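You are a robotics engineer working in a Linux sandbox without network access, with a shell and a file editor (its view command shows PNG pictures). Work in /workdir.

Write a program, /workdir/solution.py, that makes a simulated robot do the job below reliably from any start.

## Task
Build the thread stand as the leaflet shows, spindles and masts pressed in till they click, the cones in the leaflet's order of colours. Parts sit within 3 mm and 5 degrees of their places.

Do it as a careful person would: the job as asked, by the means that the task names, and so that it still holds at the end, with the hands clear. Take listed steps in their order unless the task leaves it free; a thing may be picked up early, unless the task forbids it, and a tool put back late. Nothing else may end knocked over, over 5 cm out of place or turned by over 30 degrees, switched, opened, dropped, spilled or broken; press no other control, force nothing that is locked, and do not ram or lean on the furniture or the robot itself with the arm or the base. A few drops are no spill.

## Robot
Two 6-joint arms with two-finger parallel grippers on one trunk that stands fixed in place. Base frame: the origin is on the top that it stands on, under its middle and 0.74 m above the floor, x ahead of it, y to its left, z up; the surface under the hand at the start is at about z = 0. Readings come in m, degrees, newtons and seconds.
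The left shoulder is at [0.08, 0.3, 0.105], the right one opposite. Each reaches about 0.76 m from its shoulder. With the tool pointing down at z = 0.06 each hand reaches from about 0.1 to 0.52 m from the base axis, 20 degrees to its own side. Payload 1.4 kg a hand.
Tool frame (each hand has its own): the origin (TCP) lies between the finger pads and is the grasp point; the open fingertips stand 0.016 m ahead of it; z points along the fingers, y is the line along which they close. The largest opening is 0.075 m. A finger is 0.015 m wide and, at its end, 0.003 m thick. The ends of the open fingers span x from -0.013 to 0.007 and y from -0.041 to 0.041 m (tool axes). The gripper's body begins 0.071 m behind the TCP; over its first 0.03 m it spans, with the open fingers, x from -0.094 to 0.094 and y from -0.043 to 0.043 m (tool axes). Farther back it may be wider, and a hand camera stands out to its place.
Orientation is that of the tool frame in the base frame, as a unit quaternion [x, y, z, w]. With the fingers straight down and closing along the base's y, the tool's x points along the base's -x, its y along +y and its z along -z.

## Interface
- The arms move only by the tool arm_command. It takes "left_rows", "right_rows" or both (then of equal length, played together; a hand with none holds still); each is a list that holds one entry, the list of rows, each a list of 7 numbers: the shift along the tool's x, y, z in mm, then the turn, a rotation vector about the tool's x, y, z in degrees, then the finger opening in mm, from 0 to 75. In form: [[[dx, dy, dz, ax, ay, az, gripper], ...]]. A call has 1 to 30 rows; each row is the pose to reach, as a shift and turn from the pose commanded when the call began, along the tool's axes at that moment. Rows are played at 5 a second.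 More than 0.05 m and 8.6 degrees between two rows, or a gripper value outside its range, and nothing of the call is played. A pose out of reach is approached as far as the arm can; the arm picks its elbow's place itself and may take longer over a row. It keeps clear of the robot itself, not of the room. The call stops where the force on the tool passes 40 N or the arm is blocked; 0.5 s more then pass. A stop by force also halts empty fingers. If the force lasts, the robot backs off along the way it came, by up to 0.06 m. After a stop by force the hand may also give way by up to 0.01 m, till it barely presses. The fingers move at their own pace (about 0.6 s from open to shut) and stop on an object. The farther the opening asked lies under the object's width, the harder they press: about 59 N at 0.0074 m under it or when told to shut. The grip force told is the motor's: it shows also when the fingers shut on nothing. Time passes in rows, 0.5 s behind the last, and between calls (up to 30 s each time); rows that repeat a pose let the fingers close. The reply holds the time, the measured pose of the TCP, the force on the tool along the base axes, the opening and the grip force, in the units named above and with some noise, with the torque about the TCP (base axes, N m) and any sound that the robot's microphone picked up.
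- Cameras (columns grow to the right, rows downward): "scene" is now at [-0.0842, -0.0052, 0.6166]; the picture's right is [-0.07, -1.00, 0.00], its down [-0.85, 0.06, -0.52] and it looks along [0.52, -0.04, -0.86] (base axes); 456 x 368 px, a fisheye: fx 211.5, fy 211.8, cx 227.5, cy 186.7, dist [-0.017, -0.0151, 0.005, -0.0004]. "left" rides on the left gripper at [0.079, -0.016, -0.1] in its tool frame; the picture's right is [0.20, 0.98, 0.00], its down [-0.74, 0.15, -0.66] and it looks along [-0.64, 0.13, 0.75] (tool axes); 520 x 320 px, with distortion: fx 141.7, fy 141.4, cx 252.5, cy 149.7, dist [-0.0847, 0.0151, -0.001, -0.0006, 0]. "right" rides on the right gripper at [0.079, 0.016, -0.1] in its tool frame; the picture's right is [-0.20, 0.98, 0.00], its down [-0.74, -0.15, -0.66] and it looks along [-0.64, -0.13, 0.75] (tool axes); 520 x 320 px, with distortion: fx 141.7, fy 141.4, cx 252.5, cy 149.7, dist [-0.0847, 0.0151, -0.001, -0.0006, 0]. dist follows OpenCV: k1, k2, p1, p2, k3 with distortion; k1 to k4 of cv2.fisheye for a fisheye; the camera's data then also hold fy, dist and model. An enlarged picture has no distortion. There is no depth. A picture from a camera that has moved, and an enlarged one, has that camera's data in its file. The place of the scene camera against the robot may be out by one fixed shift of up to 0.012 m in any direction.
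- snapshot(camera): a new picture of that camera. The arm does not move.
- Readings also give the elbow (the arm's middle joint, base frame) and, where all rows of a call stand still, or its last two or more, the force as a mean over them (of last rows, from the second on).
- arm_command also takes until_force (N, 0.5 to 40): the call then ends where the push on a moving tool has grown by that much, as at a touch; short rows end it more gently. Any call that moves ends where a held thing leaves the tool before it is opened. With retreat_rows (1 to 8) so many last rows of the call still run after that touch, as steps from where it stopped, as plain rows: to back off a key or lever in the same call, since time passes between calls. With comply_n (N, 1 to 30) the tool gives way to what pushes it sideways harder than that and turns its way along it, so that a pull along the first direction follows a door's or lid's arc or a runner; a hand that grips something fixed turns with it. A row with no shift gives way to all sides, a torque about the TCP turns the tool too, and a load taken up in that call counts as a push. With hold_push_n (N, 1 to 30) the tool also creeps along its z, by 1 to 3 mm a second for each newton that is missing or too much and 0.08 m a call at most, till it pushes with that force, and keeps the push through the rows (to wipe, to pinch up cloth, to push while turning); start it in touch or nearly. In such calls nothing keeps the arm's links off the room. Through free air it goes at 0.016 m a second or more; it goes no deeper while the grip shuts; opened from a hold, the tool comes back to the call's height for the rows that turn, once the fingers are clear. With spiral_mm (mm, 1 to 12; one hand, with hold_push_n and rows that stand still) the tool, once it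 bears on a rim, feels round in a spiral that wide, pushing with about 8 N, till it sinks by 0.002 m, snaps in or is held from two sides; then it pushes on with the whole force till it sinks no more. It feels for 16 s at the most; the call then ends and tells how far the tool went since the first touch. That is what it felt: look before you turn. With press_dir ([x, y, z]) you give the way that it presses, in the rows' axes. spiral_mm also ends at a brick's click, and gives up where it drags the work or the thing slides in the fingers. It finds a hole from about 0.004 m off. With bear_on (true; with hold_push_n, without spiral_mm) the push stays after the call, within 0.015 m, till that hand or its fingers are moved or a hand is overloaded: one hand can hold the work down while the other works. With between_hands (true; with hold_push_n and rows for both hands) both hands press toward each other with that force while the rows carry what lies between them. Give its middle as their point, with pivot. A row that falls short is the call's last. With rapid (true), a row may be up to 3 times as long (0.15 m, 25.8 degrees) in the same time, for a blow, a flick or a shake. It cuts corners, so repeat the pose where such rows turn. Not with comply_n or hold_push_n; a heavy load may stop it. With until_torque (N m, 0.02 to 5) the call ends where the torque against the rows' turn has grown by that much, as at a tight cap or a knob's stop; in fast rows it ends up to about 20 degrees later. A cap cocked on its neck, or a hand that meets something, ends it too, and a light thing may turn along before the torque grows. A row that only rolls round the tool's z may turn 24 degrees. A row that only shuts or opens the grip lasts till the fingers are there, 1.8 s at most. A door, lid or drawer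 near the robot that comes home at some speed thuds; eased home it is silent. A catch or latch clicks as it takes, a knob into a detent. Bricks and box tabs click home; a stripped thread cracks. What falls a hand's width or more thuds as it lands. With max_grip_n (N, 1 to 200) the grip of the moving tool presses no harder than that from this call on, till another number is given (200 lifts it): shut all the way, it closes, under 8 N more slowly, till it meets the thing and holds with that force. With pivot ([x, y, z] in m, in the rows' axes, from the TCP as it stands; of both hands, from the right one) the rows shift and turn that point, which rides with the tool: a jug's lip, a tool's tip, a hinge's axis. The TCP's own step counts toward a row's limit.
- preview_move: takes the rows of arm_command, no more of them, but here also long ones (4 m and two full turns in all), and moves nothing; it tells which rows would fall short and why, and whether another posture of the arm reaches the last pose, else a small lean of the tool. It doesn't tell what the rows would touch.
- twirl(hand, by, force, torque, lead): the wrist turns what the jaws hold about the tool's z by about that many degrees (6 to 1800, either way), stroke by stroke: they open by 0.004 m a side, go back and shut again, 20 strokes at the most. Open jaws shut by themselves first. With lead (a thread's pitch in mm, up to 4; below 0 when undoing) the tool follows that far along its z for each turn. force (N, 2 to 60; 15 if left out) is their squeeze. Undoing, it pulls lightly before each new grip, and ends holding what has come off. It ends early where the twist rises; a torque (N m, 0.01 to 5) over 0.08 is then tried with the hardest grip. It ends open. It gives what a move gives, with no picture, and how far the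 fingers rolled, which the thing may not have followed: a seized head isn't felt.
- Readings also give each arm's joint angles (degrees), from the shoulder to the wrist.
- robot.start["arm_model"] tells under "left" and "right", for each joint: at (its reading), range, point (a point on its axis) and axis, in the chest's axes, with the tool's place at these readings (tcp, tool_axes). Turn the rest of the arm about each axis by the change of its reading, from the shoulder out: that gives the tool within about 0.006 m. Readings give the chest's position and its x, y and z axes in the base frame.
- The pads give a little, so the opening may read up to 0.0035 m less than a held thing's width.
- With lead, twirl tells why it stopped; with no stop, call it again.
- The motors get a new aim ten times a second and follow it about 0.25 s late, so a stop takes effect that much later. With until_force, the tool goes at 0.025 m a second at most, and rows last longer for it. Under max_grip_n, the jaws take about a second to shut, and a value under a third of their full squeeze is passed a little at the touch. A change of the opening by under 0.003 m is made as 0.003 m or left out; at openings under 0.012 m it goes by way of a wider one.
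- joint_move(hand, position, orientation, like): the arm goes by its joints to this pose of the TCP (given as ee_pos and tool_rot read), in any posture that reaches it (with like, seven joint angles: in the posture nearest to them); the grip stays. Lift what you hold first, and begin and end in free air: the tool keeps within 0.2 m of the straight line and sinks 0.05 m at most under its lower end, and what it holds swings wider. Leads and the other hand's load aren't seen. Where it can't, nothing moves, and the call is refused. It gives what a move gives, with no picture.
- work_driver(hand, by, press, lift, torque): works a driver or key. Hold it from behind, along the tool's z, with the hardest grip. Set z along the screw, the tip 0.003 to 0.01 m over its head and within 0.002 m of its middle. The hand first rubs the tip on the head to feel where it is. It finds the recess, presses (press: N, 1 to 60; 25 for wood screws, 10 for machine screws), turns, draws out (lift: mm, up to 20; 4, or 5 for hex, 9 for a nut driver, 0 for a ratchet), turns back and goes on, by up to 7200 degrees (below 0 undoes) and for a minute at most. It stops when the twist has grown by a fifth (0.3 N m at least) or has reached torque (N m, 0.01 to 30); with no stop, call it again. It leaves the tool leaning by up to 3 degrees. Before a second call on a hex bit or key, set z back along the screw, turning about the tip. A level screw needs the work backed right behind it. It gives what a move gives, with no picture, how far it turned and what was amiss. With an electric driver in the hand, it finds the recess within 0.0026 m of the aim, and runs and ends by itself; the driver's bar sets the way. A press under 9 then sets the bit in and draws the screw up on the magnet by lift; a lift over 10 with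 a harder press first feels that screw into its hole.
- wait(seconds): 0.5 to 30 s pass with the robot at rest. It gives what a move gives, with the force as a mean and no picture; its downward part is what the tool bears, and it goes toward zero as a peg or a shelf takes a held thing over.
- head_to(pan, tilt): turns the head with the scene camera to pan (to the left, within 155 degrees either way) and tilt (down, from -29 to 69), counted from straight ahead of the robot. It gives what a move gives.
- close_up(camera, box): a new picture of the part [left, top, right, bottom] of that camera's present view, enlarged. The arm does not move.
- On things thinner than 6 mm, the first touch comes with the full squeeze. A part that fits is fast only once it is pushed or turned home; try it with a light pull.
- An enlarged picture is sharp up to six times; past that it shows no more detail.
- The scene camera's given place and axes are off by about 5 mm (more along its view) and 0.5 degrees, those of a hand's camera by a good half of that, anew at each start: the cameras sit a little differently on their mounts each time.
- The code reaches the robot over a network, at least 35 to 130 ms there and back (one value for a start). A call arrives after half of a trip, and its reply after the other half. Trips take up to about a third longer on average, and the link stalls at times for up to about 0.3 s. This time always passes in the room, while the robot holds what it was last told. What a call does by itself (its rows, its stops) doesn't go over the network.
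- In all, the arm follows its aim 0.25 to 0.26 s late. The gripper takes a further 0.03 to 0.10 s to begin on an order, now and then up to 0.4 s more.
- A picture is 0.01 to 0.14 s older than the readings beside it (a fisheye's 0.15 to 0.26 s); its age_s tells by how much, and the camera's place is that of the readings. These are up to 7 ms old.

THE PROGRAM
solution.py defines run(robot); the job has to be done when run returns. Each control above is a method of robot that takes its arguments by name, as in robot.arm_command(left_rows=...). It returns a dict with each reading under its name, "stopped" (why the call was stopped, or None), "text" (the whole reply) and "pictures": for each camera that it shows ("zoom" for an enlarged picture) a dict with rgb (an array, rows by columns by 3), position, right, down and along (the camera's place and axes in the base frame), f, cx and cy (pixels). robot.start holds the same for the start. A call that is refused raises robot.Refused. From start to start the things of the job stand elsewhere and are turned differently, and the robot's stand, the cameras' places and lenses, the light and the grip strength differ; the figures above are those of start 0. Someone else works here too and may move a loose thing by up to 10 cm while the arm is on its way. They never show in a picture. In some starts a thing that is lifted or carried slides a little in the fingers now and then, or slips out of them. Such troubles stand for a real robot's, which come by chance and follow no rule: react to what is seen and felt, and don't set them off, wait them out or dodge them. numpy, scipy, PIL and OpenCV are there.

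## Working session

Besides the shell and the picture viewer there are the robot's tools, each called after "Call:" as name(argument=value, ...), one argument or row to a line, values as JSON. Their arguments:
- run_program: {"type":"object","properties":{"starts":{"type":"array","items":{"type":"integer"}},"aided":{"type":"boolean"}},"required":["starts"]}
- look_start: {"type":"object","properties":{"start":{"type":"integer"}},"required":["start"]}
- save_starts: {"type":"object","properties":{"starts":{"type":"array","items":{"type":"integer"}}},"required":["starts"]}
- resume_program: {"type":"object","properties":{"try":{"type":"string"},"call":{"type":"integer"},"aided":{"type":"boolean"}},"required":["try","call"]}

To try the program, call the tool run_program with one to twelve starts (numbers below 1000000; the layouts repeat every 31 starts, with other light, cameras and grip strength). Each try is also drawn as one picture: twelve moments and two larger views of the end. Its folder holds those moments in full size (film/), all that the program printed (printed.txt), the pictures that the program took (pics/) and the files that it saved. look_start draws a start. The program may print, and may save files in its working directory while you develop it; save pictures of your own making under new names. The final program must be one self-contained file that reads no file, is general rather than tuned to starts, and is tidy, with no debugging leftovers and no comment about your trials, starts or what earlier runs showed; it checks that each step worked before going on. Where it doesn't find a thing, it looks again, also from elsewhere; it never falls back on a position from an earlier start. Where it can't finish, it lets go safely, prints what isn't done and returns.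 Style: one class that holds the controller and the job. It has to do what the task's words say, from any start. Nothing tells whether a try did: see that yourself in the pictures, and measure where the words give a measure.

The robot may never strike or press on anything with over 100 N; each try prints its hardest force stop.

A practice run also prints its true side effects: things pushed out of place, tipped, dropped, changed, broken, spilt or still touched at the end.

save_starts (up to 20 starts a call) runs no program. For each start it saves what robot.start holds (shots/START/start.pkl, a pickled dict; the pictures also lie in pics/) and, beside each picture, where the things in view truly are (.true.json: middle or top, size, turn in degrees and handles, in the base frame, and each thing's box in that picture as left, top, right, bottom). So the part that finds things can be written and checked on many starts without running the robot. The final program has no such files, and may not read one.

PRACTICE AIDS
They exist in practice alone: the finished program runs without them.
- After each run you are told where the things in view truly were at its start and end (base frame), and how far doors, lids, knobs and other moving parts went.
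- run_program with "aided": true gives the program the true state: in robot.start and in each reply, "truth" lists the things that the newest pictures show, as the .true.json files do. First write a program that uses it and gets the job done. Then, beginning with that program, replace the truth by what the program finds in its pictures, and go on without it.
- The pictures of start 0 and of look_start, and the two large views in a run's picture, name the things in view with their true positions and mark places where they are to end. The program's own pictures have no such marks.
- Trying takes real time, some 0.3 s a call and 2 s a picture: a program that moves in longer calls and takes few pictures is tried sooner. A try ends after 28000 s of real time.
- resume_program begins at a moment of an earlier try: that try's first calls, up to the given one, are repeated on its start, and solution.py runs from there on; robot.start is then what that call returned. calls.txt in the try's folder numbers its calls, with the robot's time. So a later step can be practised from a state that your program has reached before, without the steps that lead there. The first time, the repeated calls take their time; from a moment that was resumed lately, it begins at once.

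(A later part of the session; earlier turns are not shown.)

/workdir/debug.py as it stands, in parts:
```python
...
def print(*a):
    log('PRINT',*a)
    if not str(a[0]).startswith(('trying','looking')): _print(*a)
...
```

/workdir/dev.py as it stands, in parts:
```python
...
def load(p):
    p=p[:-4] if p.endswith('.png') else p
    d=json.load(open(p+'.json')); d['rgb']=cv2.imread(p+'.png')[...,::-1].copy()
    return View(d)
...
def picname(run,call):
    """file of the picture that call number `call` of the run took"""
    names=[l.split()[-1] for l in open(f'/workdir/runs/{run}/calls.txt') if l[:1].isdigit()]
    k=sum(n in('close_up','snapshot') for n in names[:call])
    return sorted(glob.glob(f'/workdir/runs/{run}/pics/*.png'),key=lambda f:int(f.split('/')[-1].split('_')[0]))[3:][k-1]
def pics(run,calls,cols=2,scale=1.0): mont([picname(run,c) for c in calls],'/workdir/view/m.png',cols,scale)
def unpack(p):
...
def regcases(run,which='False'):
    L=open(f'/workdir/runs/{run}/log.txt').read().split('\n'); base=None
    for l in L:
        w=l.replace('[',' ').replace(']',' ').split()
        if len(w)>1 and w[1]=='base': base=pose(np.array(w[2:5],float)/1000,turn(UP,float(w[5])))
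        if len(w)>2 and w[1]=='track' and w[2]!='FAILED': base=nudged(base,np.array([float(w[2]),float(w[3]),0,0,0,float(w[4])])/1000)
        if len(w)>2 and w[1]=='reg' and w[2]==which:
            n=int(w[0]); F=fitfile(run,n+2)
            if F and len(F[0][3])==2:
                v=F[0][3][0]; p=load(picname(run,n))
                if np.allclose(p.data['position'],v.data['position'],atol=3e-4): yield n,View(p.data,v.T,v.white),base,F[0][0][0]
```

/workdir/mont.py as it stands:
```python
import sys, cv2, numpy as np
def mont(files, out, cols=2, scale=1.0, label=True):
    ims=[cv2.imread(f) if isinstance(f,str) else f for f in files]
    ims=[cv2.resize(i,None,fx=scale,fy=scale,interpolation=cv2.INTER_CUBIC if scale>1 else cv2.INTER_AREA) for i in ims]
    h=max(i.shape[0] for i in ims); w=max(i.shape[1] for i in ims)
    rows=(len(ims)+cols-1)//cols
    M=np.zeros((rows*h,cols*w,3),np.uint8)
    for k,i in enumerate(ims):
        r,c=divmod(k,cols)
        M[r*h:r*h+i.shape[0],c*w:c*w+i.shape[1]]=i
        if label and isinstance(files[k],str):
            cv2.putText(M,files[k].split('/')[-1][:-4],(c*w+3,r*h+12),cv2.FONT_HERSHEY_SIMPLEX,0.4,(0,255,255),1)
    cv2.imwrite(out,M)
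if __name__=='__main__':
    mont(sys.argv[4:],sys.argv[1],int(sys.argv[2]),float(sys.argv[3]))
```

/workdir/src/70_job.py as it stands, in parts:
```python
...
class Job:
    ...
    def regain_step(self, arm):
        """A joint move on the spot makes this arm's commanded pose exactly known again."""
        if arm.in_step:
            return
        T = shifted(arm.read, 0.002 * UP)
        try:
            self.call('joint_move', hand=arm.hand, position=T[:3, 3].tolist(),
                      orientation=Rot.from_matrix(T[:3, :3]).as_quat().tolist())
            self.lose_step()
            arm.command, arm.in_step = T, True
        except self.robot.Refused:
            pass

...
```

Call:
run_program(
  starts=[402,398,400,378,390,372,374,381,385,388,391,393],
)

```text
start 402: the program ran to its end; ended at 998 s after 875 calls; force stops 0; side effects: none; picture: runs/039_start402/film.png
truly, at the start (base frame, m): stand base middle [0.35, 0.104, 0.018], turned -91.0 degrees; cone holder middle [0.424, 0.367, 0.031], turned -3.0 degrees; machine cone middle [0.33, 0.439, 0.054], turned 167.0 degrees; cone holder middle [0.485, 0.311, 0.031], turned -95.0 degrees; machine cone middle [0.22, 0.399, 0.054], turned 11.0 degrees; cone holder middle [0.472, 0.102, 0.031], turned -1.0 degrees; machine cone middle [0.421, 0.442, 0.054], turned 86.0 degrees; cone holder middle [0.445, -0.238, 0.031], turned -127.0 degrees; machine cone middle [0.477, 0.219, 0.054], turned -175.0 degrees; cone holder middle [0.482, -0.059, 0.031], turned 121.0 degrees; machine cone middle [0.504, 0.378, 0.054], turned 30.0 degrees; guide bar middle [0.237, 0.106, 0.024], turned -91.0 degrees; spindle middle [0.316, -0.145, 0.071], turned -1.0 degrees; spindle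 middle [0.358, -0.146, 0.071], turned -1.0 degrees; spindle middle [0.4, -0.147, 0.071], turned -1.0 degrees; mast middle [0.442, -0.147, 0.104], turned -1.0 degrees
truly, at the end (base frame, m): stand base middle [0.35, 0.104, 0.018], turned -91.0 degrees; cone holder middle [0.361, 0.221, 0.055], turned -85.0 degrees; machine cone middle [0.361, 0.221, 0.082], turned 86.0 degrees; cone holder middle [0.361, 0.162, 0.055], turned -156.0 degrees; machine cone middle [0.361, 0.161, 0.082], turned -97.0 degrees; cone holder middle [0.359, 0.104, 0.055], turned -32.0 degrees; machine cone middle [0.358, 0.105, 0.082], turned 5.0 degrees; cone holder middle [0.359, 0.047, 0.055], turned -59.0 degrees; machine cone middle [0.359, 0.048, 0.082], turned 154.0 degrees; cone holder middle [0.358, -0.011, 0.055], turned 170.0 degrees; machine cone middle [0.359, -0.011, 0.082], turned -51.0 degrees; guide bar middle [0.359, 0.105, 0.17], turned -91.0 degrees; mast middle [0.362, 0.26, 0.098], turned -10.0 degrees; mast middle [0.357, -0.05, 0.098], turned 74.0 degrees; orange banded cone middle [0.065, 0.727, 0.048], turned 70.0 degrees; pink banded cone middle [0.065, 0.805, 0.048], turned 0.0 degrees
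the stand is built

start 398: the program ran to its end; ended at 1980 s after 2069 calls; force stops 1, the hardest at 43 N; side effects: none; picture: runs/039_start398/film.png
truly, at the start (base frame, m): stand base middle [0.339, 0.222, 0.018], turned -90.0 degrees; cone holder middle [0.471, 0.405, 0.031], turned -110.0 degrees; machine cone middle [0.394, 0.458, 0.054], turned 0.0 degrees; cone holder middle [0.46, 0.296, 0.031], turned 0.0 degrees; machine cone middle [0.219, 0.56, 0.054], turned 102.0 degrees; cone holder middle [0.442, 0.062, 0.031], turned 17.0 degrees; machine cone middle [0.2, 0.461, 0.054], turned 13.0 degrees; cone holder middle [0.447, -0.126, 0.031], turned 120.0 degrees; machine cone middle [0.314, 0.457, 0.054], turned 150.0 degrees; cone holder middle [0.237, -0.101, 0.031], turned 161.0 degrees; machine cone middle [0.288, 0.559, 0.054], turned -116.0 degrees; guide bar middle [0.176, 0.245, 0.012], turned 95.0 degrees; spindle middle [0.309, -0.028, 0.071], turned 0.0 degrees; spindle middle [0.351, -0.028, 0.071], turned 0.0 degrees; spindle middle [0.393, -0.027, 0.071], turned 0.0 degrees; mast middle [0.435, -0.027, 0.104], turned 0.0 degrees
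truly, at the end (base frame, m): stand base middle [0.383, 0.202, 0.018], turned -108.0 degrees; cone holder middle [0.408, 0.254, 0.055], turned -124.0 degrees; machine cone middle [0.428, 0.308, 0.082], turned -58.0 degrees; cone holder middle [0.391, 0.198, 0.055], turned -138.0 degrees; machine cone middle [0.407, 0.254, 0.082], turned -27.0 degrees; cone holder middle [0.374, 0.144, 0.055], turned -73.0 degrees; machine cone middle [0.391, 0.198, 0.082], turned -115.0 degrees; cone holder middle [0.356, 0.088, 0.055], turned 60.0 degrees; machine cone middle [0.375, 0.144, 0.082], turned 42.0 degrees; machine cone middle [0.356, 0.088, 0.082], turned 115.0 degrees; guide bar middle [0.421, 0.181, 0.107], turned -118.0 degrees; spindle middle [0.392, 0.199, 0.065], turned 3.0 degrees; spindle middle [0.374, 0.143, 0.065], turned 3.0 degrees; spindle middle [0.356, 0.088, 0.065], turned 21.0 degrees; mast middle [0.438, 0.347, 0.098], turned -32.0 degrees; mast middle [0.35, 0.055, 0.1], turned 19.0 degrees
trying again: the left arm stopped: stopped in row 5 (left hand): the held thing left the tool; the commanded pose is now the measured one
trying again: the bar cannot be put down in this grip
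trying again: the bar cannot be put down in this grip
trying again: the left arm stopped: stopped in row 13 (left hand): the force on the tool passed its limit at 43 N (the readings are from after the stop); the commanded pose is now the measured one
trying again: the guide bar does not go in
trying again: the guide bar does not go in
trying again: the bar cannot be put down in this grip
trying again: the bar cannot be put down in this grip
looking again: there is no way to take a holder
trying again: a holder is not where it was
trying again: something is in the way to the cone
looking again: there is no way to take a holder
looking again: there is no way to take a holder
not done: holder 1, holder 2, holder 3, holder 4, holder 5, cone 1, cone 2, cone 3, cone 4, cone 5, the guide bar

start 400: the program ran to its end; ended at 1268 s after 933 calls; force stops 0; side effects: none; picture: runs/039_start400/film.png
truly, at the start (base frame, m): stand base middle [0.358, -0.1, 0.018], turned -90.0 degrees; cone holder middle [0.479, 0.065, 0.031], turned -180.0 degrees; machine cone middle [0.156, 0.293, 0.019], turned 41.0 degrees; cone holder middle [0.48, -0.027, 0.031], turned 0.0 degrees; machine cone middle [0.282, 0.12, 0.054], turned -179.0 degrees; cone holder middle [0.512, 0.175, 0.031], turned -140.0 degrees; machine cone middle [0.385, 0.22, 0.054], turned -137.0 degrees; cone holder middle [0.54, -0.438, 0.031], turned 130.0 degrees; machine cone middle [0.419, 0.14, 0.054], turned -135.0 degrees; cone holder middle [0.477, -0.136, 0.031], turned 157.0 degrees; machine cone middle [0.116, 0.08, 0.019], turned 94.0 degrees; guide bar middle [0.171, -0.142, 0.006], turned 91.0 degrees; spindle middle [0.244, -0.35, 0.071], turned 0.0 degrees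; spindle middle [0.286, -0.35, 0.071], turned 0.0 degrees; spindle middle [0.328, -0.35, 0.071], turned 0.0 degrees; spindle middle [0.37, -0.35, 0.071], turned 0.0 degrees
truly, at the end (base frame, m): stand base middle [0.359, -0.1, 0.018], turned -90.0 degrees; cone holder middle [0.367, 0.016, 0.055], turned 123.0 degrees; machine cone middle [0.366, 0.015, 0.082], turned -147.0 degrees; cone holder middle [0.368, -0.042, 0.055], turned -29.0 degrees; machine cone middle [0.369, -0.043, 0.082], turned -170.0 degrees; cone holder middle [0.368, -0.158, 0.055], turned -170.0 degrees; machine cone middle [0.369, -0.101, 0.082], turned 153.0 degrees; cone holder middle [0.368, -0.216, 0.055], turned 160.0 degrees; machine cone middle [0.368, -0.159, 0.082], turned -134.0 degrees; cone holder middle [0.368, -0.101, 0.055], turned 177.0 degrees; machine cone middle [0.368, -0.216, 0.082], turned -38.0 degrees; guide bar middle [0.367, -0.1, 0.17], turned 90.0 degrees; mast middle [0.368, 0.055, 0.098], turned 49.0 degrees; mast middle [0.368, -0.255, 0.098], turned 50.0 degrees; pink banded cone middle [0.065, 0.605, 0.048], turned 0.0 degrees; orange banded cone middle [0.065, 0.527, 0.048], turned 70.0 degrees
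trying again: a bar lies otherwise than thought
the stand is built

start 378: the program ran to its end; ended at 1384 s after 1014 calls; force stops 0; side effects: none; picture: runs/039_start378/film.png
truly, at the start (base frame, m): stand base middle [0.358, -0.1, 0.018], turned -90.0 degrees; cone holder middle [0.483, 0.213, 0.031], turned -133.0 degrees; machine cone middle [0.494, 0.088, 0.054], turned -1.0 degrees; cone holder middle [0.461, -0.037, 0.031], turned 141.0 degrees; machine cone middle [0.255, 0.33, 0.019], turned 2.0 degrees; cone holder middle [0.467, -0.175, 0.031], turned 47.0 degrees; machine cone middle [0.295, 0.159, 0.054], turned 76.0 degrees; cone holder middle [0.574, -0.41, 0.031], turned 121.0 degrees; machine cone middle [0.113, 0.088, 0.019], turned 101.0 degrees; cone holder middle [0.479, -0.271, 0.031], turned 85.0 degrees; machine cone middle [0.41, 0.149, 0.054], turned 11.0 degrees; guide bar middle [0.185, -0.121, 0.012], turned -76.0 degrees; spindle middle [0.244, -0.35, 0.071], turned 0.0 degrees; spindle middle [0.286, -0.35, 0.071], turned 0.0 degrees; spindle middle [0.328, -0.35, 0.071], turned 0.0 degrees; spindle middle [0.37, -0.35, 0.071], turned 0.0 degrees
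truly, at the end (base frame, m): stand base middle [0.359, -0.1, 0.018], turned -90.0 degrees; cone holder middle [0.368, 0.016, 0.055], turned 166.0 degrees; machine cone middle [0.369, 0.017, 0.082], turned -38.0 degrees; cone holder middle [0.368, -0.042, 0.055], turned 149.0 degrees; machine cone middle [0.369, -0.042, 0.082], turned 142.0 degrees; cone holder middle [0.367, -0.1, 0.055], turned 76.0 degrees; machine cone middle [0.367, -0.101, 0.082], turned 70.0 degrees; cone holder middle [0.367, -0.216, 0.055], turned 162.0 degrees; machine cone middle [0.367, -0.159, 0.082], turned 84.0 degrees; cone holder middle [0.368, -0.159, 0.055], turned 154.0 degrees; machine cone middle [0.367, -0.216, 0.082], turned 1.0 degrees; guide bar middle [0.366, -0.099, 0.17], turned -90.0 degrees; mast middle [0.367, 0.055, 0.098], turned 50.0 degrees; mast middle [0.367, -0.255, 0.099], turned 50.0 degrees; pink banded cone middle [0.065, 0.605, 0.048], turned 0.0 degrees; orange banded cone middle [0.065, 0.527, 0.048], turned 70.0 degrees
trying again: the left arm stopped: stopped in row 5 (left hand): the held thing left the tool; the commanded pose is now the measured one
trying again: the right arm stopped: stopped in row 5 (right hand): the held thing left the tool; the commanded pose is now the measured one
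trying again: the right arm stopped: stopped in row 5 (right hand): the held thing left the tool; the commanded pose is now the measured one
the stand is built

start 390: the program ran to its end; ended at 1197 s after 834 calls; force stops 0; side effects: none; picture: runs/039_start390/film.png
truly, at the start (base frame, m): stand base middle [0.358, -0.1, 0.018], turned -90.0 degrees; cone holder middle [0.448, 0.139, 0.031], turned 154.0 degrees; machine cone middle [0.529, 0.148, 0.054], turned -177.0 degrees; cone holder middle [0.48, -0.027, 0.031], turned 0.0 degrees; machine cone middle [0.119, 0.161, 0.019], turned 83.0 degrees; cone holder middle [0.48, -0.1, 0.031], turned 0.0 degrees; machine cone middle [0.45, 0.056, 0.054], turned 90.0 degrees; cone holder middle [0.498, -0.418, 0.031], turned 10.0 degrees; machine cone middle [0.351, 0.226, 0.054], turned 174.0 degrees; cone holder middle [0.478, -0.188, 0.031], turned -147.0 degrees; machine cone middle [0.12, 0.115, 0.019], turned -78.0 degrees; guide bar middle [0.245, -0.1, 0.024], turned -90.0 degrees; spindle middle [0.244, -0.35, 0.071], turned 0.0 degrees; spindle middle [0.286, -0.35, 0.071], turned 0.0 degrees; spindle middle [0.328, -0.35, 0.071], turned 0.0 degrees; spindle middle [0.37, -0.35, 0.071], turned 0.0 degrees
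truly, at the end (base frame, m): stand base middle [0.358, -0.1, 0.018], turned -90.0 degrees; cone holder middle [0.368, 0.017, 0.055], turned 84.0 degrees; machine cone middle [0.368, 0.017, 0.082], turned 133.0 degrees; cone holder middle [0.368, -0.042, 0.055], turned 7.0 degrees; machine cone middle [0.367, -0.041, 0.082], turned -135.0 degrees; cone holder middle [0.368, -0.1, 0.055], turned 31.0 degrees; machine cone middle [0.369, -0.1, 0.082], turned 71.0 degrees; cone holder middle [0.368, -0.216, 0.055], turned 90.0 degrees; machine cone middle [0.369, -0.157, 0.082], turned 164.0 degrees; cone holder middle [0.368, -0.158, 0.055], turned -107.0 degrees; machine cone middle [0.367, -0.216, 0.082], turned -66.0 degrees; guide bar middle [0.369, -0.1, 0.17], turned -90.0 degrees; mast middle [0.369, 0.055, 0.098], turned 50.0 degrees; mast middle [0.368, -0.255, 0.098], turned 50.0 degrees; pink banded cone middle [0.065, 0.605, 0.048], turned 0.0 degrees; orange banded cone middle [0.065, 0.527, 0.048], turned 70.0 degrees
the stand is built

start 372: the program ran to its end; ended at 1148 s after 920 calls; force stops 0; side effects: none; picture: runs/039_start372/film.png
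truly, at the start (base frame, m): stand base middle [0.362, -0.108, 0.018], turned -90.0 degrees; cone holder middle [0.479, 0.061, 0.031], turned 14.0 degrees; machine cone middle [0.205, 0.073, 0.054], turned 69.0 degrees; cone holder middle [0.483, -0.034, 0.031], turned 0.0 degrees; machine cone middle [0.354, 0.225, 0.054], turned 32.0 degrees; cone holder middle [0.177, -0.208, 0.028], turned -135.0 degrees; machine cone middle [0.208, 0.205, 0.054], turned 154.0 degrees; cone holder middle [0.496, -0.106, 0.031], turned 115.0 degrees; machine cone middle [0.338, 0.127, 0.054], turned 150.0 degrees; cone holder middle [0.468, -0.217, 0.031], turned -156.0 degrees; machine cone middle [0.461, 0.208, 0.054], turned 71.0 degrees; guide bar middle [0.285, -0.067, 0.017], turned -90.0 degrees; spindle middle [0.248, -0.358, 0.071], turned 0.0 degrees; spindle middle [0.29, -0.358, 0.071], turned 0.0 degrees; spindle middle [0.332, -0.358, 0.071], turned 0.0 degrees; mast middle [0.463, -0.356, 0.104], turned 1.0 degrees
truly, at the end (base frame, m): stand base middle [0.362, -0.108, 0.018], turned -90.0 degrees; cone holder middle [0.371, 0.009, 0.055], turned -37.0 degrees; machine cone middle [0.37, 0.009, 0.082], turned 69.0 degrees; cone holder middle [0.371, -0.166, 0.055], turned -60.0 degrees; machine cone middle [0.371, -0.049, 0.082], turned -18.0 degrees; cone holder middle [0.371, -0.224, 0.055], turned -122.0 degrees; machine cone middle [0.371, -0.108, 0.082], turned 144.0 degrees; cone holder middle [0.371, -0.05, 0.055], turned 146.0 degrees; machine cone middle [0.371, -0.166, 0.082], turned 150.0 degrees; cone holder middle [0.371, -0.108, 0.055], turned -121.0 degrees; machine cone middle [0.37, -0.223, 0.082], turned 74.0 degrees; guide bar middle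 [0.37, -0.108, 0.17], turned 90.0 degrees; mast middle [0.37, 0.047, 0.098], turned 41.0 degrees; mast middle [0.372, -0.263, 0.098], turned 50.0 degrees; pink banded cone middle [0.065, 0.605, 0.048], turned 0.0 degrees; orange banded cone middle [0.065, 0.527, 0.048], turned 70.0 degrees
trying again: a holder is not where it was
the stand is built

start 374: the program ran to its end; ended at 1423 s after 1399 calls; force stops 2, the hardest at 65 N; side effects: none; picture: runs/039_start374/film.png
truly, at the start (base frame, m): stand base middle [0.35, -0.106, 0.018], turned -90.0 degrees; cone holder middle [0.468, 0.103, 0.031], turned -18.0 degrees; machine cone middle [0.477, 0.202, 0.054], turned -5.0 degrees; cone holder middle [0.474, 0.038, 0.031], turned -167.0 degrees; machine cone middle [0.235, 0.21, 0.054], turned -122.0 degrees; cone holder middle [0.471, -0.105, 0.031], turned 0.0 degrees; machine cone middle [0.197, 0.133, 0.054], turned -8.0 degrees; cone holder middle [0.47, -0.032, 0.031], turned 174.0 degrees; machine cone middle [0.314, 0.124, 0.054], turned -95.0 degrees; cone holder middle [0.414, -0.446, 0.031], turned -75.0 degrees; machine cone middle [0.381, 0.189, 0.054], turned 112.0 degrees; guide bar middle [0.203, -0.078, 0.017], turned 112.0 degrees; spindle middle [0.236, -0.357, 0.071], turned 0.0 degrees; spindle middle [0.278, -0.357, 0.071], turned 0.0 degrees; spindle middle [0.32, -0.356, 0.071], turned 0.0 degrees; spindle middle [0.362, -0.356, 0.071], turned 0.0 degrees
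truly, at the end (base frame, m): stand base middle [0.35, -0.106, 0.018], turned -90.0 degrees; cone holder middle [0.359, -0.222, 0.055], turned -9.0 degrees; machine cone middle [0.36, 0.011, 0.082], turned -54.0 degrees; cone holder middle [0.359, -0.047, 0.055], turned 143.0 degrees; machine cone middle [0.358, -0.048, 0.082], turned -132.0 degrees; cone holder middle [0.359, -0.106, 0.055], turned 19.0 degrees; machine cone middle [0.358, -0.105, 0.082], turned -18.0 degrees; cone holder middle [0.359, 0.01, 0.055], turned -177.0 degrees; machine cone middle [0.359, -0.165, 0.082], turned -84.0 degrees; cone holder middle [0.359, -0.164, 0.055], turned 15.0 degrees; machine cone middle [0.358, -0.222, 0.082], turned 113.0 degrees; guide bar middle [0.359, -0.106, 0.17], turned 90.0 degrees; mast middle [0.36, -0.261, 0.098], turned 22.0 degrees; mast middle [0.358, 0.048, 0.098], turned 71.0 degrees; pink banded cone middle [0.065, 0.605, 0.048], turned 0.0 degrees; orange banded cone middle [0.065, 0.527, 0.048], turned 70.0 degrees
trying again: a holder is not where it was
trying again: mast 1 does not click, so it may be upside down
trying again: the mast cannot be put down in this grip
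trying again: the mast cannot be put down in this grip
trying again: the mast cannot be put down in this grip
trying again: a mast lies otherwise than thought
the stand is built

start 381: the program ran to its end; ended at 1223 s after 925 calls; force stops 0; side effects: none; picture: runs/039_start381/film.png
truly, at the start (base frame, m): stand base middle [0.351, -0.117, 0.018], turned -88.0 degrees; cone holder middle [0.447, 0.029, 0.031], turned 148.0 degrees; machine cone middle [0.432, 0.215, 0.054], turned 32.0 degrees; cone holder middle [0.47, -0.04, 0.031], turned 2.0 degrees; machine cone middle [0.181, 0.083, 0.054], turned 135.0 degrees; cone holder middle [0.473, -0.113, 0.031], turned 2.0 degrees; machine cone middle [0.445, 0.127, 0.054], turned -82.0 degrees; cone holder middle [0.476, -0.186, 0.031], turned 2.0 degrees; machine cone middle [0.21, 0.299, 0.019], turned -179.0 degrees; cone holder middle [0.587, -0.407, 0.031], turned -110.0 degrees; machine cone middle [0.356, 0.195, 0.054], turned -158.0 degrees; guide bar middle [0.248, -0.148, 0.024], turned -92.0 degrees; spindle middle [0.246, -0.372, 0.071], turned 2.0 degrees; spindle middle [0.288, -0.37, 0.071], turned 2.0 degrees; spindle middle [0.33, -0.368, 0.071], turned 2.0 degrees; spindle middle [0.372, -0.367, 0.071], turned 2.0 degrees
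truly, at the end (base frame, m): stand base middle [0.351, -0.117, 0.018], turned -88.0 degrees; cone holder middle [0.356, -0.001, 0.055], turned 100.0 degrees; machine cone middle [0.356, -0.002, 0.082], turned -28.0 degrees; cone holder middle [0.362, -0.175, 0.055], turned -66.0 degrees; machine cone middle [0.357, -0.06, 0.082], turned 127.0 degrees; cone holder middle [0.358, -0.06, 0.055], turned 13.0 degrees; machine cone middle [0.36, -0.117, 0.082], turned -115.0 degrees; cone holder middle [0.36, -0.117, 0.055], turned -4.0 degrees; machine cone middle [0.361, -0.175, 0.082], turned 89.0 degrees; cone holder middle [0.365, -0.233, 0.055], turned -81.0 degrees; machine cone middle [0.364, -0.233, 0.082], turned -174.0 degrees; guide bar middle [0.36, -0.118, 0.171], turned -88.0 degrees; mast middle [0.355, 0.038, 0.098], turned 42.0 degrees; mast middle [0.366, -0.272, 0.099], turned 53.0 degrees; pink banded cone middle [0.065, 0.605, 0.048], turned 0.0 degrees; orange banded cone middle [0.065, 0.527, 0.048], turned 70.0 degrees
trying again: something is in the way to the holder
the stand is built

start 385: the program ran to its end; ended at 998 s after 799 calls; force stops 0; side effects: none; picture: runs/039_start385/film.png
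truly, at the start (base frame, m): stand base middle [0.351, -0.106, 0.018], turned -89.0 degrees; cone holder middle [0.471, 0.041, 0.031], turned 1.0 degrees; machine cone middle [0.351, 0.312, 0.019], turned -163.0 degrees; cone holder middle [0.279, 0.143, 0.031], turned 99.0 degrees; machine cone middle [0.233, 0.214, 0.054], turned 125.0 degrees; cone holder middle [0.491, -0.03, 0.031], turned 6.0 degrees; machine cone middle [0.185, 0.067, 0.054], turned 75.0 degrees; cone holder middle [0.462, -0.113, 0.031], turned 93.0 degrees; machine cone middle [0.475, 0.176, 0.054], turned 152.0 degrees; cone holder middle [0.386, -0.432, 0.031], turned 114.0 degrees; machine cone middle [0.347, 0.116, 0.054], turned 66.0 degrees; guide bar middle [0.237, -0.108, 0.024], turned -89.0 degrees; spindle middle [0.239, -0.358, 0.071], turned 1.0 degrees; spindle middle [0.281, -0.357, 0.071], turned 1.0 degrees; spindle middle [0.323, -0.357, 0.071], turned 1.0 degrees; spindle middle [0.365, -0.356, 0.071], turned 1.0 degrees
truly, at the end (base frame, m): stand base middle [0.351, -0.106, 0.018], turned -89.0 degrees; cone holder middle [0.361, -0.222, 0.055], turned -5.0 degrees; machine cone middle [0.359, 0.011, 0.082], turned -54.0 degrees; cone holder middle [0.359, 0.01, 0.055], turned 49.0 degrees; machine cone middle [0.359, -0.049, 0.082], turned 126.0 degrees; cone holder middle [0.36, -0.049, 0.055], turned 25.0 degrees; machine cone middle [0.359, -0.106, 0.082], turned 75.0 degrees; cone holder middle [0.36, -0.107, 0.055], turned 113.0 degrees; machine cone middle [0.362, -0.165, 0.082], turned 152.0 degrees; cone holder middle [0.361, -0.165, 0.055], turned -129.0 degrees; machine cone middle [0.36, -0.222, 0.082], turned 76.0 degrees; guide bar middle [0.359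, -0.106, 0.17], turned -90.0 degrees; mast middle [0.358, 0.049, 0.098], turned 52.0 degrees; mast middle [0.361, -0.261, 0.099], turned 51.0 degrees; pink banded cone middle [0.065, 0.605, 0.048], turned 0.0 degrees; orange banded cone middle [0.065, 0.527, 0.048], turned 70.0 degrees
trying again: a holder is not where it was
the stand is built

start 388: the program ran to its end; ended at 1243 s after 951 calls; force stops 0; side effects: none; picture: runs/039_start388/film.png
truly, at the start (base frame, m): stand base middle [0.344, -0.114, 0.018], turned -91.0 degrees; cone holder middle [0.433, 0.249, 0.029], turned 111.0 degrees; machine cone middle [0.189, 0.202, 0.054], turned -110.0 degrees; cone holder middle [0.466, -0.042, 0.031], turned -1.0 degrees; machine cone middle [0.342, 0.303, 0.019], turned 178.0 degrees; cone holder middle [0.465, -0.115, 0.031], turned -1.0 degrees; machine cone middle [0.109, 0.105, 0.019], turned -104.0 degrees; cone holder middle [0.458, -0.232, 0.031], turned 167.0 degrees; machine cone middle [0.321, 0.132, 0.054], turned 140.0 degrees; cone holder middle [0.556, -0.375, 0.031], turned 33.0 degrees; machine cone middle [0.471, 0.138, 0.054], turned -84.0 degrees; guide bar middle [0.23, -0.113, 0.024], turned -91.0 degrees; spindle middle [0.227, -0.363, 0.071], turned -1.0 degrees; spindle middle [0.269, -0.364, 0.071], turned -1.0 degrees; spindle middle [0.311, -0.364, 0.071], turned -1.0 degrees; spindle middle [0.353, -0.364, 0.071], turned -1.0 degrees
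truly, at the end (base frame, m): stand base middle [0.343, -0.114, 0.018], turned -91.0 degrees; cone holder middle [0.355, 0.002, 0.055], turned 41.0 degrees; machine cone middle [0.356, 0.001, 0.082], turned -111.0 degrees; cone holder middle [0.353, -0.172, 0.055], turned 8.0 degrees; machine cone middle [0.352, -0.056, 0.082], turned 83.0 degrees; cone holder middle [0.352, -0.114, 0.055], turned 29.0 degrees; machine cone middle [0.353, -0.114, 0.082], turned 74.0 degrees; cone holder middle [0.353, -0.056, 0.055], turned -144.0 degrees; machine cone middle [0.353, -0.171, 0.082], turned 130.0 degrees; cone holder middle [0.352, -0.23, 0.055], turned 32.0 degrees; machine cone middle [0.352, -0.229, 0.082], turned -63.0 degrees; guide bar middle [0.352, -0.114, 0.17], turned -91.0 degrees; mast middle [0.354, 0.04, 0.098], turned 52.0 degrees; mast middle [0.351, -0.27, 0.098], turned 50.0 degrees; pink banded cone middle [0.065, 0.605, 0.048], turned 0.0 degrees; orange banded cone middle [0.065, 0.527, 0.048], turned 70.0 degrees
trying again: a holder is not where it was
the stand is built

start 391: the program ran to its end; ended at 1124 s after 851 calls; force stops 0; side effects: none; picture: runs/039_start391/film.png
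truly, at the start (base frame, m): stand base middle [0.352, -0.138, 0.018], turned -92.0 degrees; cone holder middle [0.477, 0.004, 0.031], turned -2.0 degrees; machine cone middle [0.414, 0.095, 0.054], turned -2.0 degrees; cone holder middle [0.481, 0.079, 0.031], turned 135.0 degrees; machine cone middle [0.273, 0.105, 0.054], turned -100.0 degrees; cone holder middle [0.48, -0.077, 0.031], turned -34.0 degrees; machine cone middle [0.469, 0.166, 0.054], turned -89.0 degrees; cone holder middle [0.448, -0.165, 0.031], turned -88.0 degrees; machine cone middle [0.198, 0.096, 0.054], turned -9.0 degrees; cone holder middle [0.449, -0.293, 0.031], turned -164.0 degrees; machine cone middle [0.158, 0.258, 0.019], turned -154.0 degrees; guide bar middle [0.192, -0.155, 0.012], turned -86.0 degrees; spindle middle [0.231, -0.385, 0.071], turned -2.0 degrees; spindle middle [0.273, -0.386, 0.071], turned -2.0 degrees; mast middle [0.441, -0.391, 0.104], turned -2.0 degrees; mast middle [0.483, -0.392, 0.104], turned -2.0 degrees
truly, at the end (base frame, m): stand base middle [0.352, -0.138, 0.018], turned -92.0 degrees; cone holder middle [0.362, -0.138, 0.055], turned 12.0 degrees; machine cone middle [0.364, -0.023, 0.082], turned -42.0 degrees; cone holder middle [0.359, -0.254, 0.055], turned 86.0 degrees; machine cone middle [0.363, -0.08, 0.082], turned -91.0 degrees; cone holder middle [0.36, -0.196, 0.055], turned -5.0 degrees; machine cone middle [0.362, -0.138, 0.082], turned -80.0 degrees; cone holder middle [0.365, -0.022, 0.055], turned -20.0 degrees; machine cone middle [0.361, -0.196, 0.082], turned -10.0 degrees; cone holder middle [0.363, -0.08, 0.055], turned -94.0 degrees; machine cone middle [0.359, -0.253, 0.082], turned 125.0 degrees; guide bar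 middle [0.361, -0.139, 0.17], turned -91.0 degrees; mast middle [0.365, 0.016, 0.098], turned 52.0 degrees; mast middle [0.357, -0.294, 0.098], turned 59.0 degrees; pink banded cone middle [0.065, 0.555, 0.048], turned 0.0 degrees; orange banded cone middle [0.065, 0.477, 0.048], turned 70.0 degrees
the stand is built

start 393: the program ran to its end; ended at 935 s after 809 calls; force stops 0; side effects: none; picture: runs/039_start393/film.png
truly, at the start (base frame, m): stand base middle [0.358, -0.039, 0.018], turned -90.0 degrees; cone holder middle [0.36, 0.3, 0.031], turned -87.0 degrees; machine cone middle [0.465, 0.159, 0.054], turned 1.0 degrees; cone holder middle [0.457, 0.056, 0.031], turned 143.0 degrees; machine cone middle [0.28, 0.302, 0.054], turned -102.0 degrees; cone holder middle [0.48, -0.04, 0.031], turned 0.0 degrees; machine cone middle [0.199, 0.209, 0.054], turned 5.0 degrees; cone holder middle [0.48, -0.199, 0.031], turned 135.0 degrees; machine cone middle [0.314, 0.193, 0.054], turned -62.0 degrees; cone holder middle [0.314, -0.374, 0.031], turned 126.0 degrees; machine cone middle [0.473, 0.275, 0.054], turned 152.0 degrees; guide bar middle [0.206, -0.008, 0.012], turned -88.0 degrees; spindle middle [0.285, -0.289, 0.071], turned 0.0 degrees; spindle middle [0.327, -0.289, 0.071], turned 0.0 degrees; spindle middle [0.369, -0.29, 0.071], turned 0.0 degrees; spindle middle [0.411, -0.293, 0.071], turned 0.0 degrees
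truly, at the end (base frame, m): stand base middle [0.358, -0.039, 0.018], turned -90.0 degrees; cone holder middle [0.367, 0.077, 0.055], turned -157.0 degrees; machine cone middle [0.367, 0.078, 0.082], turned -29.0 degrees; cone holder middle [0.368, 0.019, 0.055], turned 104.0 degrees; machine cone middle [0.369, 0.02, 0.082], turned 157.0 degrees; cone holder middle [0.368, -0.097, 0.055], turned 29.0 degrees; machine cone middle [0.368, -0.04, 0.082], turned 4.0 degrees; cone holder middle [0.368, -0.04, 0.055], turned -155.0 degrees; machine cone middle [0.368, -0.098, 0.082], turned -62.0 degrees; cone holder middle [0.368, -0.156, 0.055], turned -134.0 degrees; machine cone middle [0.368, -0.156, 0.082], turned 82.0 degrees; guide bar middle [0.367, -0.039, 0.17], turned -90.0 degrees; mast middle [0.369, 0.115, 0.098], turned 50.0 degrees; mast middle [0.367, -0.194, 0.098], turned 50.0 degrees; pink banded cone middle [0.065, 0.655, 0.048], turned 0.0 degrees; orange banded cone middle [0.065, 0.577, 0.048], turned 70.0 degrees
the stand is built
```

```bash
cd /workdir; R=$(ls runs | sort | tail -1 | cut -d_ -f1); for s in 402 398 400 378 390 372 374 381 385 388 391 393; do echo "== $R $s"; cut -c1-150 runs/${R}_start$s/printed.txt | uniq -c | head -20; done
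```

```text
== 039 402
      1 the stand is built
== 039 398
      1 trying again: the left arm stopped: stopped in row 5 (left hand): the held thing left the tool; the commanded pose is now the measured one
      2 trying again: the bar cannot be put down in this grip
      1 trying again: the left arm stopped: stopped in row 13 (left hand): the force on the tool passed its limit at 43 N (the readings are from after the sto
      2 trying again: the guide bar does not go in
      2 trying again: the bar cannot be put down in this grip
      1 looking again: there is no way to take a holder
      1 trying again: a holder is not where it was
      1 trying again: something is in the way to the cone
      2 looking again: there is no way to take a holder
      1 not done: holder 1, holder 2, holder 3, holder 4, holder 5, cone 1, cone 2, cone 3, cone 4, cone 5, the guide bar
== 039 400
      1 trying again: a bar lies otherwise than thought
      1 the stand is built
== 039 378
      1 trying again: the left arm stopped: stopped in row 5 (left hand): the held thing left the tool; the commanded pose is now the measured one
      2 trying again: the right arm stopped: stopped in row 5 (right hand): the held thing left the tool; the commanded pose is now the measured one
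      1 the stand is built
== 039 390
      1 the stand is built
== 039 372
      1 trying again: a holder is not where it was
      1 the stand is built
== 039 374
      1 trying again: a holder is not where it was
      1 trying again: mast 1 does not click, so it may be upside down
      3 trying again: the mast cannot be put down in this grip
      1 trying again: a mast lies otherwise than thought
      1 the stand is built
== 039 381
      1 trying again: something is in the way to the holder
      1 the stand is built
== 039 385
      1 trying again: a holder is not where it was
      1 the stand is built
== 039 388
      1 trying again: a holder is not where it was
      1 the stand is built
== 039 391
      1 the stand is built
== 039 393
      1 the stand is built
```

View /workdir/runs/039_start398/film.png

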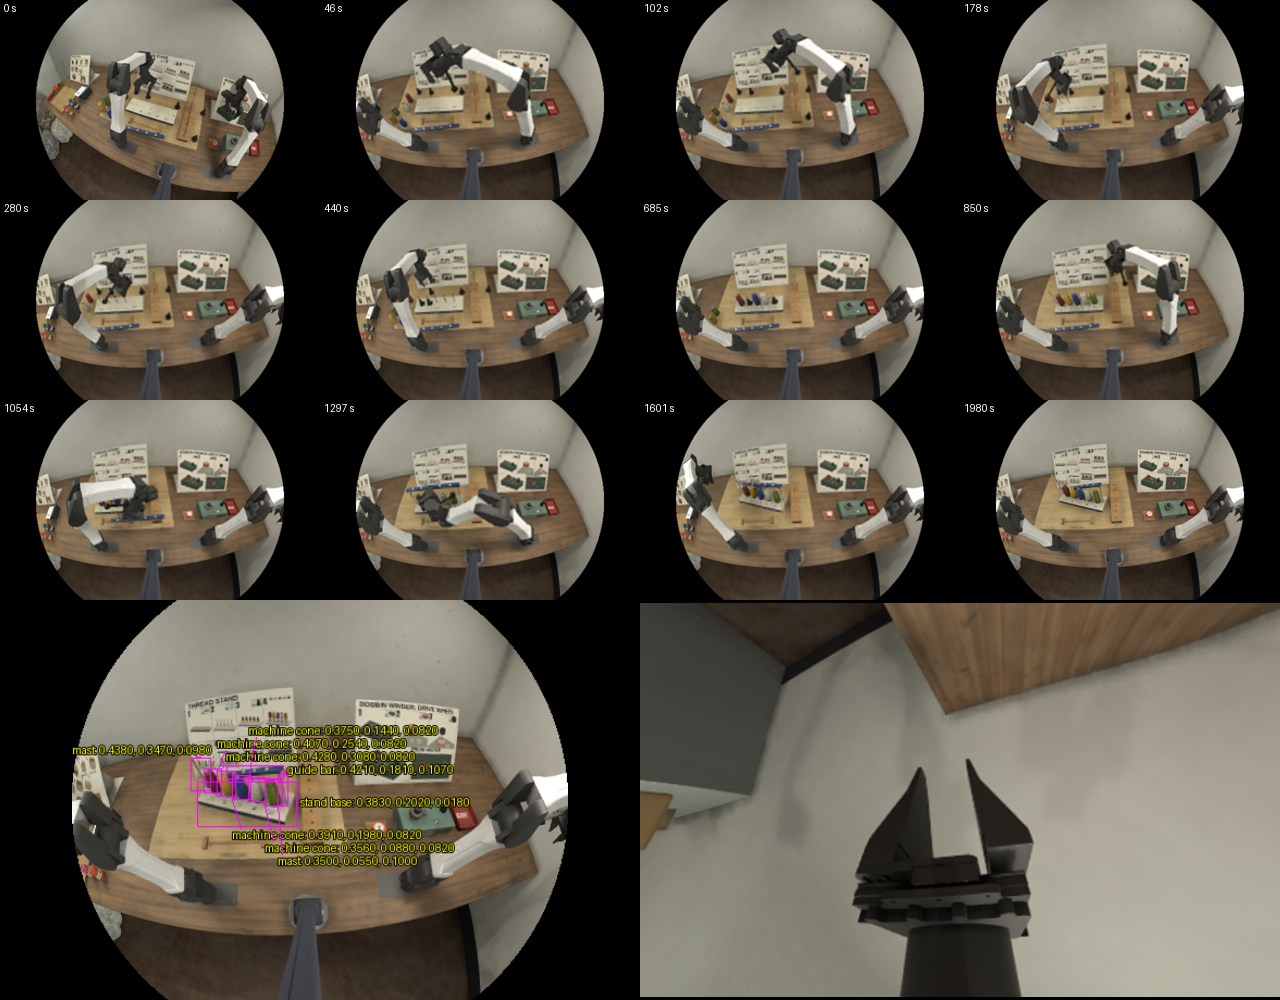

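```bash
cd /workdir; grep -v "close_up" runs/039_start398/calls.txt | awk 'NF>4' | cut -c1-170 | head -20; echo; grep -v close_up runs/039_start374/calls.txt | awk 'NF>4' | cut -c1-170 | head; sed -n 800,812p runs/039_start398/calls.txt
```

```text
800 1011.5 s arm_command
801 1012.4 s arm_command
802 1014.4 s arm_command
803 1021.2 s arm_command
804 1024.8 s arm_command
805 1024.8 s close_up
806 1025.0 s close_up
807 1025.1 s close_up
808 1036.8 s arm_command
809 1040.5 s arm_command
810 1040.6 s close_up
811 1040.7 s close_up
812 1040.8 s close_up
```

```bash
cd /workdir; sed -n 31,35p dev.py; python3 - <<'E'
from dev import *
run='039_start398'
L=[l.split() for l in open(f'runs/{run}/calls.txt')]
print([(l[0],l[1]) for l in L if l[3]=='joint_move'])
calls=[int(l[0]) for l in L if l[3]=='close_up' and 770<int(l[0])<900]
ims=[]
for c in calls:
    f=picname(run,c)
    d=json.load(open(f[:-4]+'.json'))
    if d['position'][2]<0.55: continue
    im=cv2.imread(f); s=200/max(im.shape[:2]); im=cv2.resize(im,None,fx=s,fy=s,interpolation=cv2.INTER_AREA)
    t=np.zeros((170,200,3),np.uint8); im=im[:170]; t[:im.shape[0],:im.shape[1]]=im; cv2.putText(t,str(c),(2,14),0,0.5,(0,255,255),1); ims.append(t)
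print(len(ims)); ims=ims[:40]; ims+=[np.zeros_like(ims[0])]*(-len(ims)%8)
cv2.imwrite('view/m.png',np.vstack([np.hstack(ims[k:k+8]) for k in range(0,len(ims),8)]))
E
```

```text
def picname(run,call):
    """file of the picture that call number `call` of the run took"""
    names=[l.split()[-1] for l in open(f'/workdir/runs/{run}/calls.txt') if l[:1].isdigit()]
    k=sum(n in('close_up','snapshot') for n in names[:call])
    return sorted(glob.glob(f'/workdir/runs/{run}/pics/*.png'),key=lambda f:int(f.split('/')[-1].split('_')[0]))[3:][k-1]
[('582', '702.0'), ('705', '837.4'), ('767', '934.6'), ('794', '996.6'), ('888', '1115.4'), ('1518', '1503.3'), ('1588', '1544.7'), ('1633', '1585.7'), ('1714', '1679.5'), ('1754', '1718.5'), ('1838', '1813.7'), ('1884', '1855.5'), ('1956', '1897.8'), ('1998', '1938.9')]
30
```

View /workdir/view/m.png

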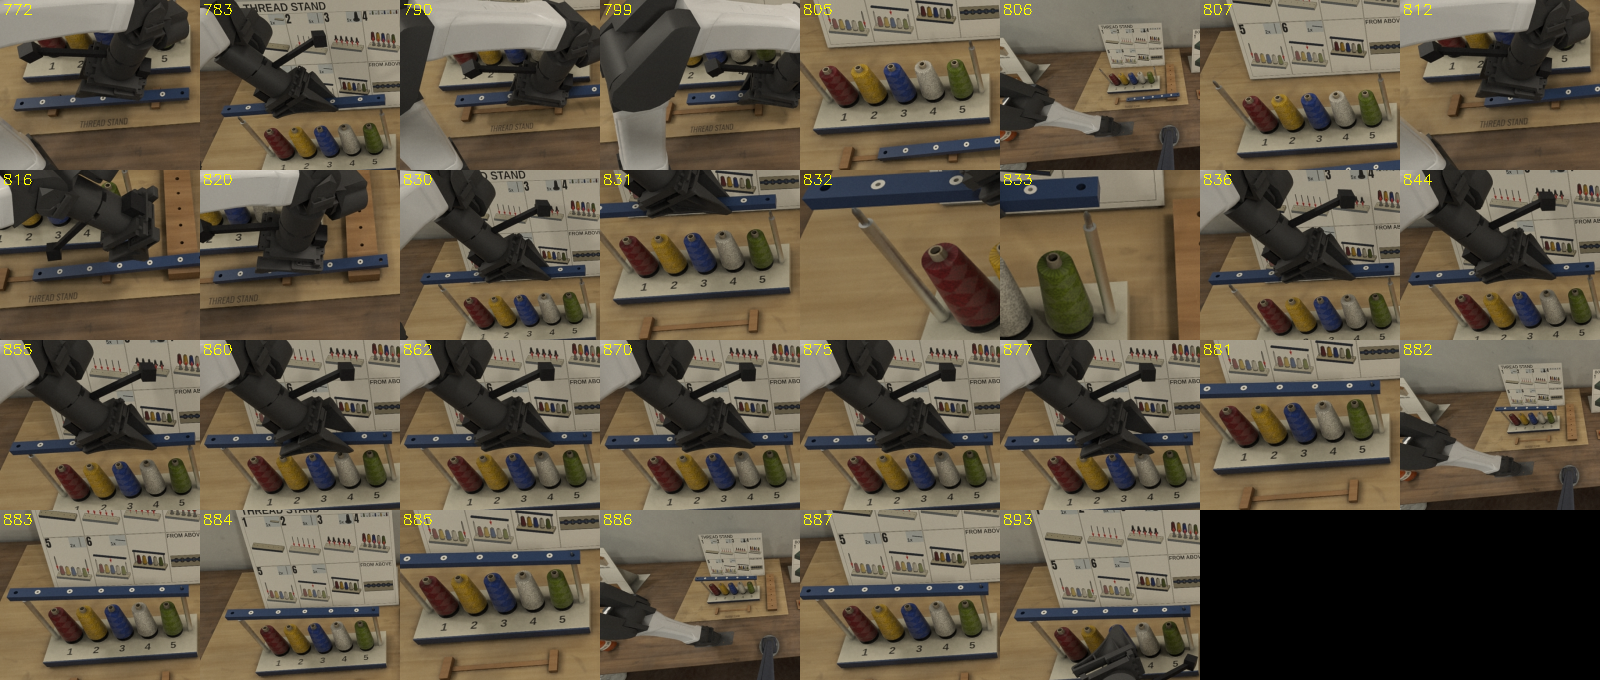

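```bash
cd /workdir && cmp solution.py final_v15.py && echo same && wc -l solution.py && ls runs | tail -15
```

```text
same
2548 solution.py
038_start367
038_start369
038_start371
039_start372
039_start374
039_start378
039_start381
039_start385
039_start388
039_start390
039_start391
039_start393
039_start398
039_start400
039_start402
```

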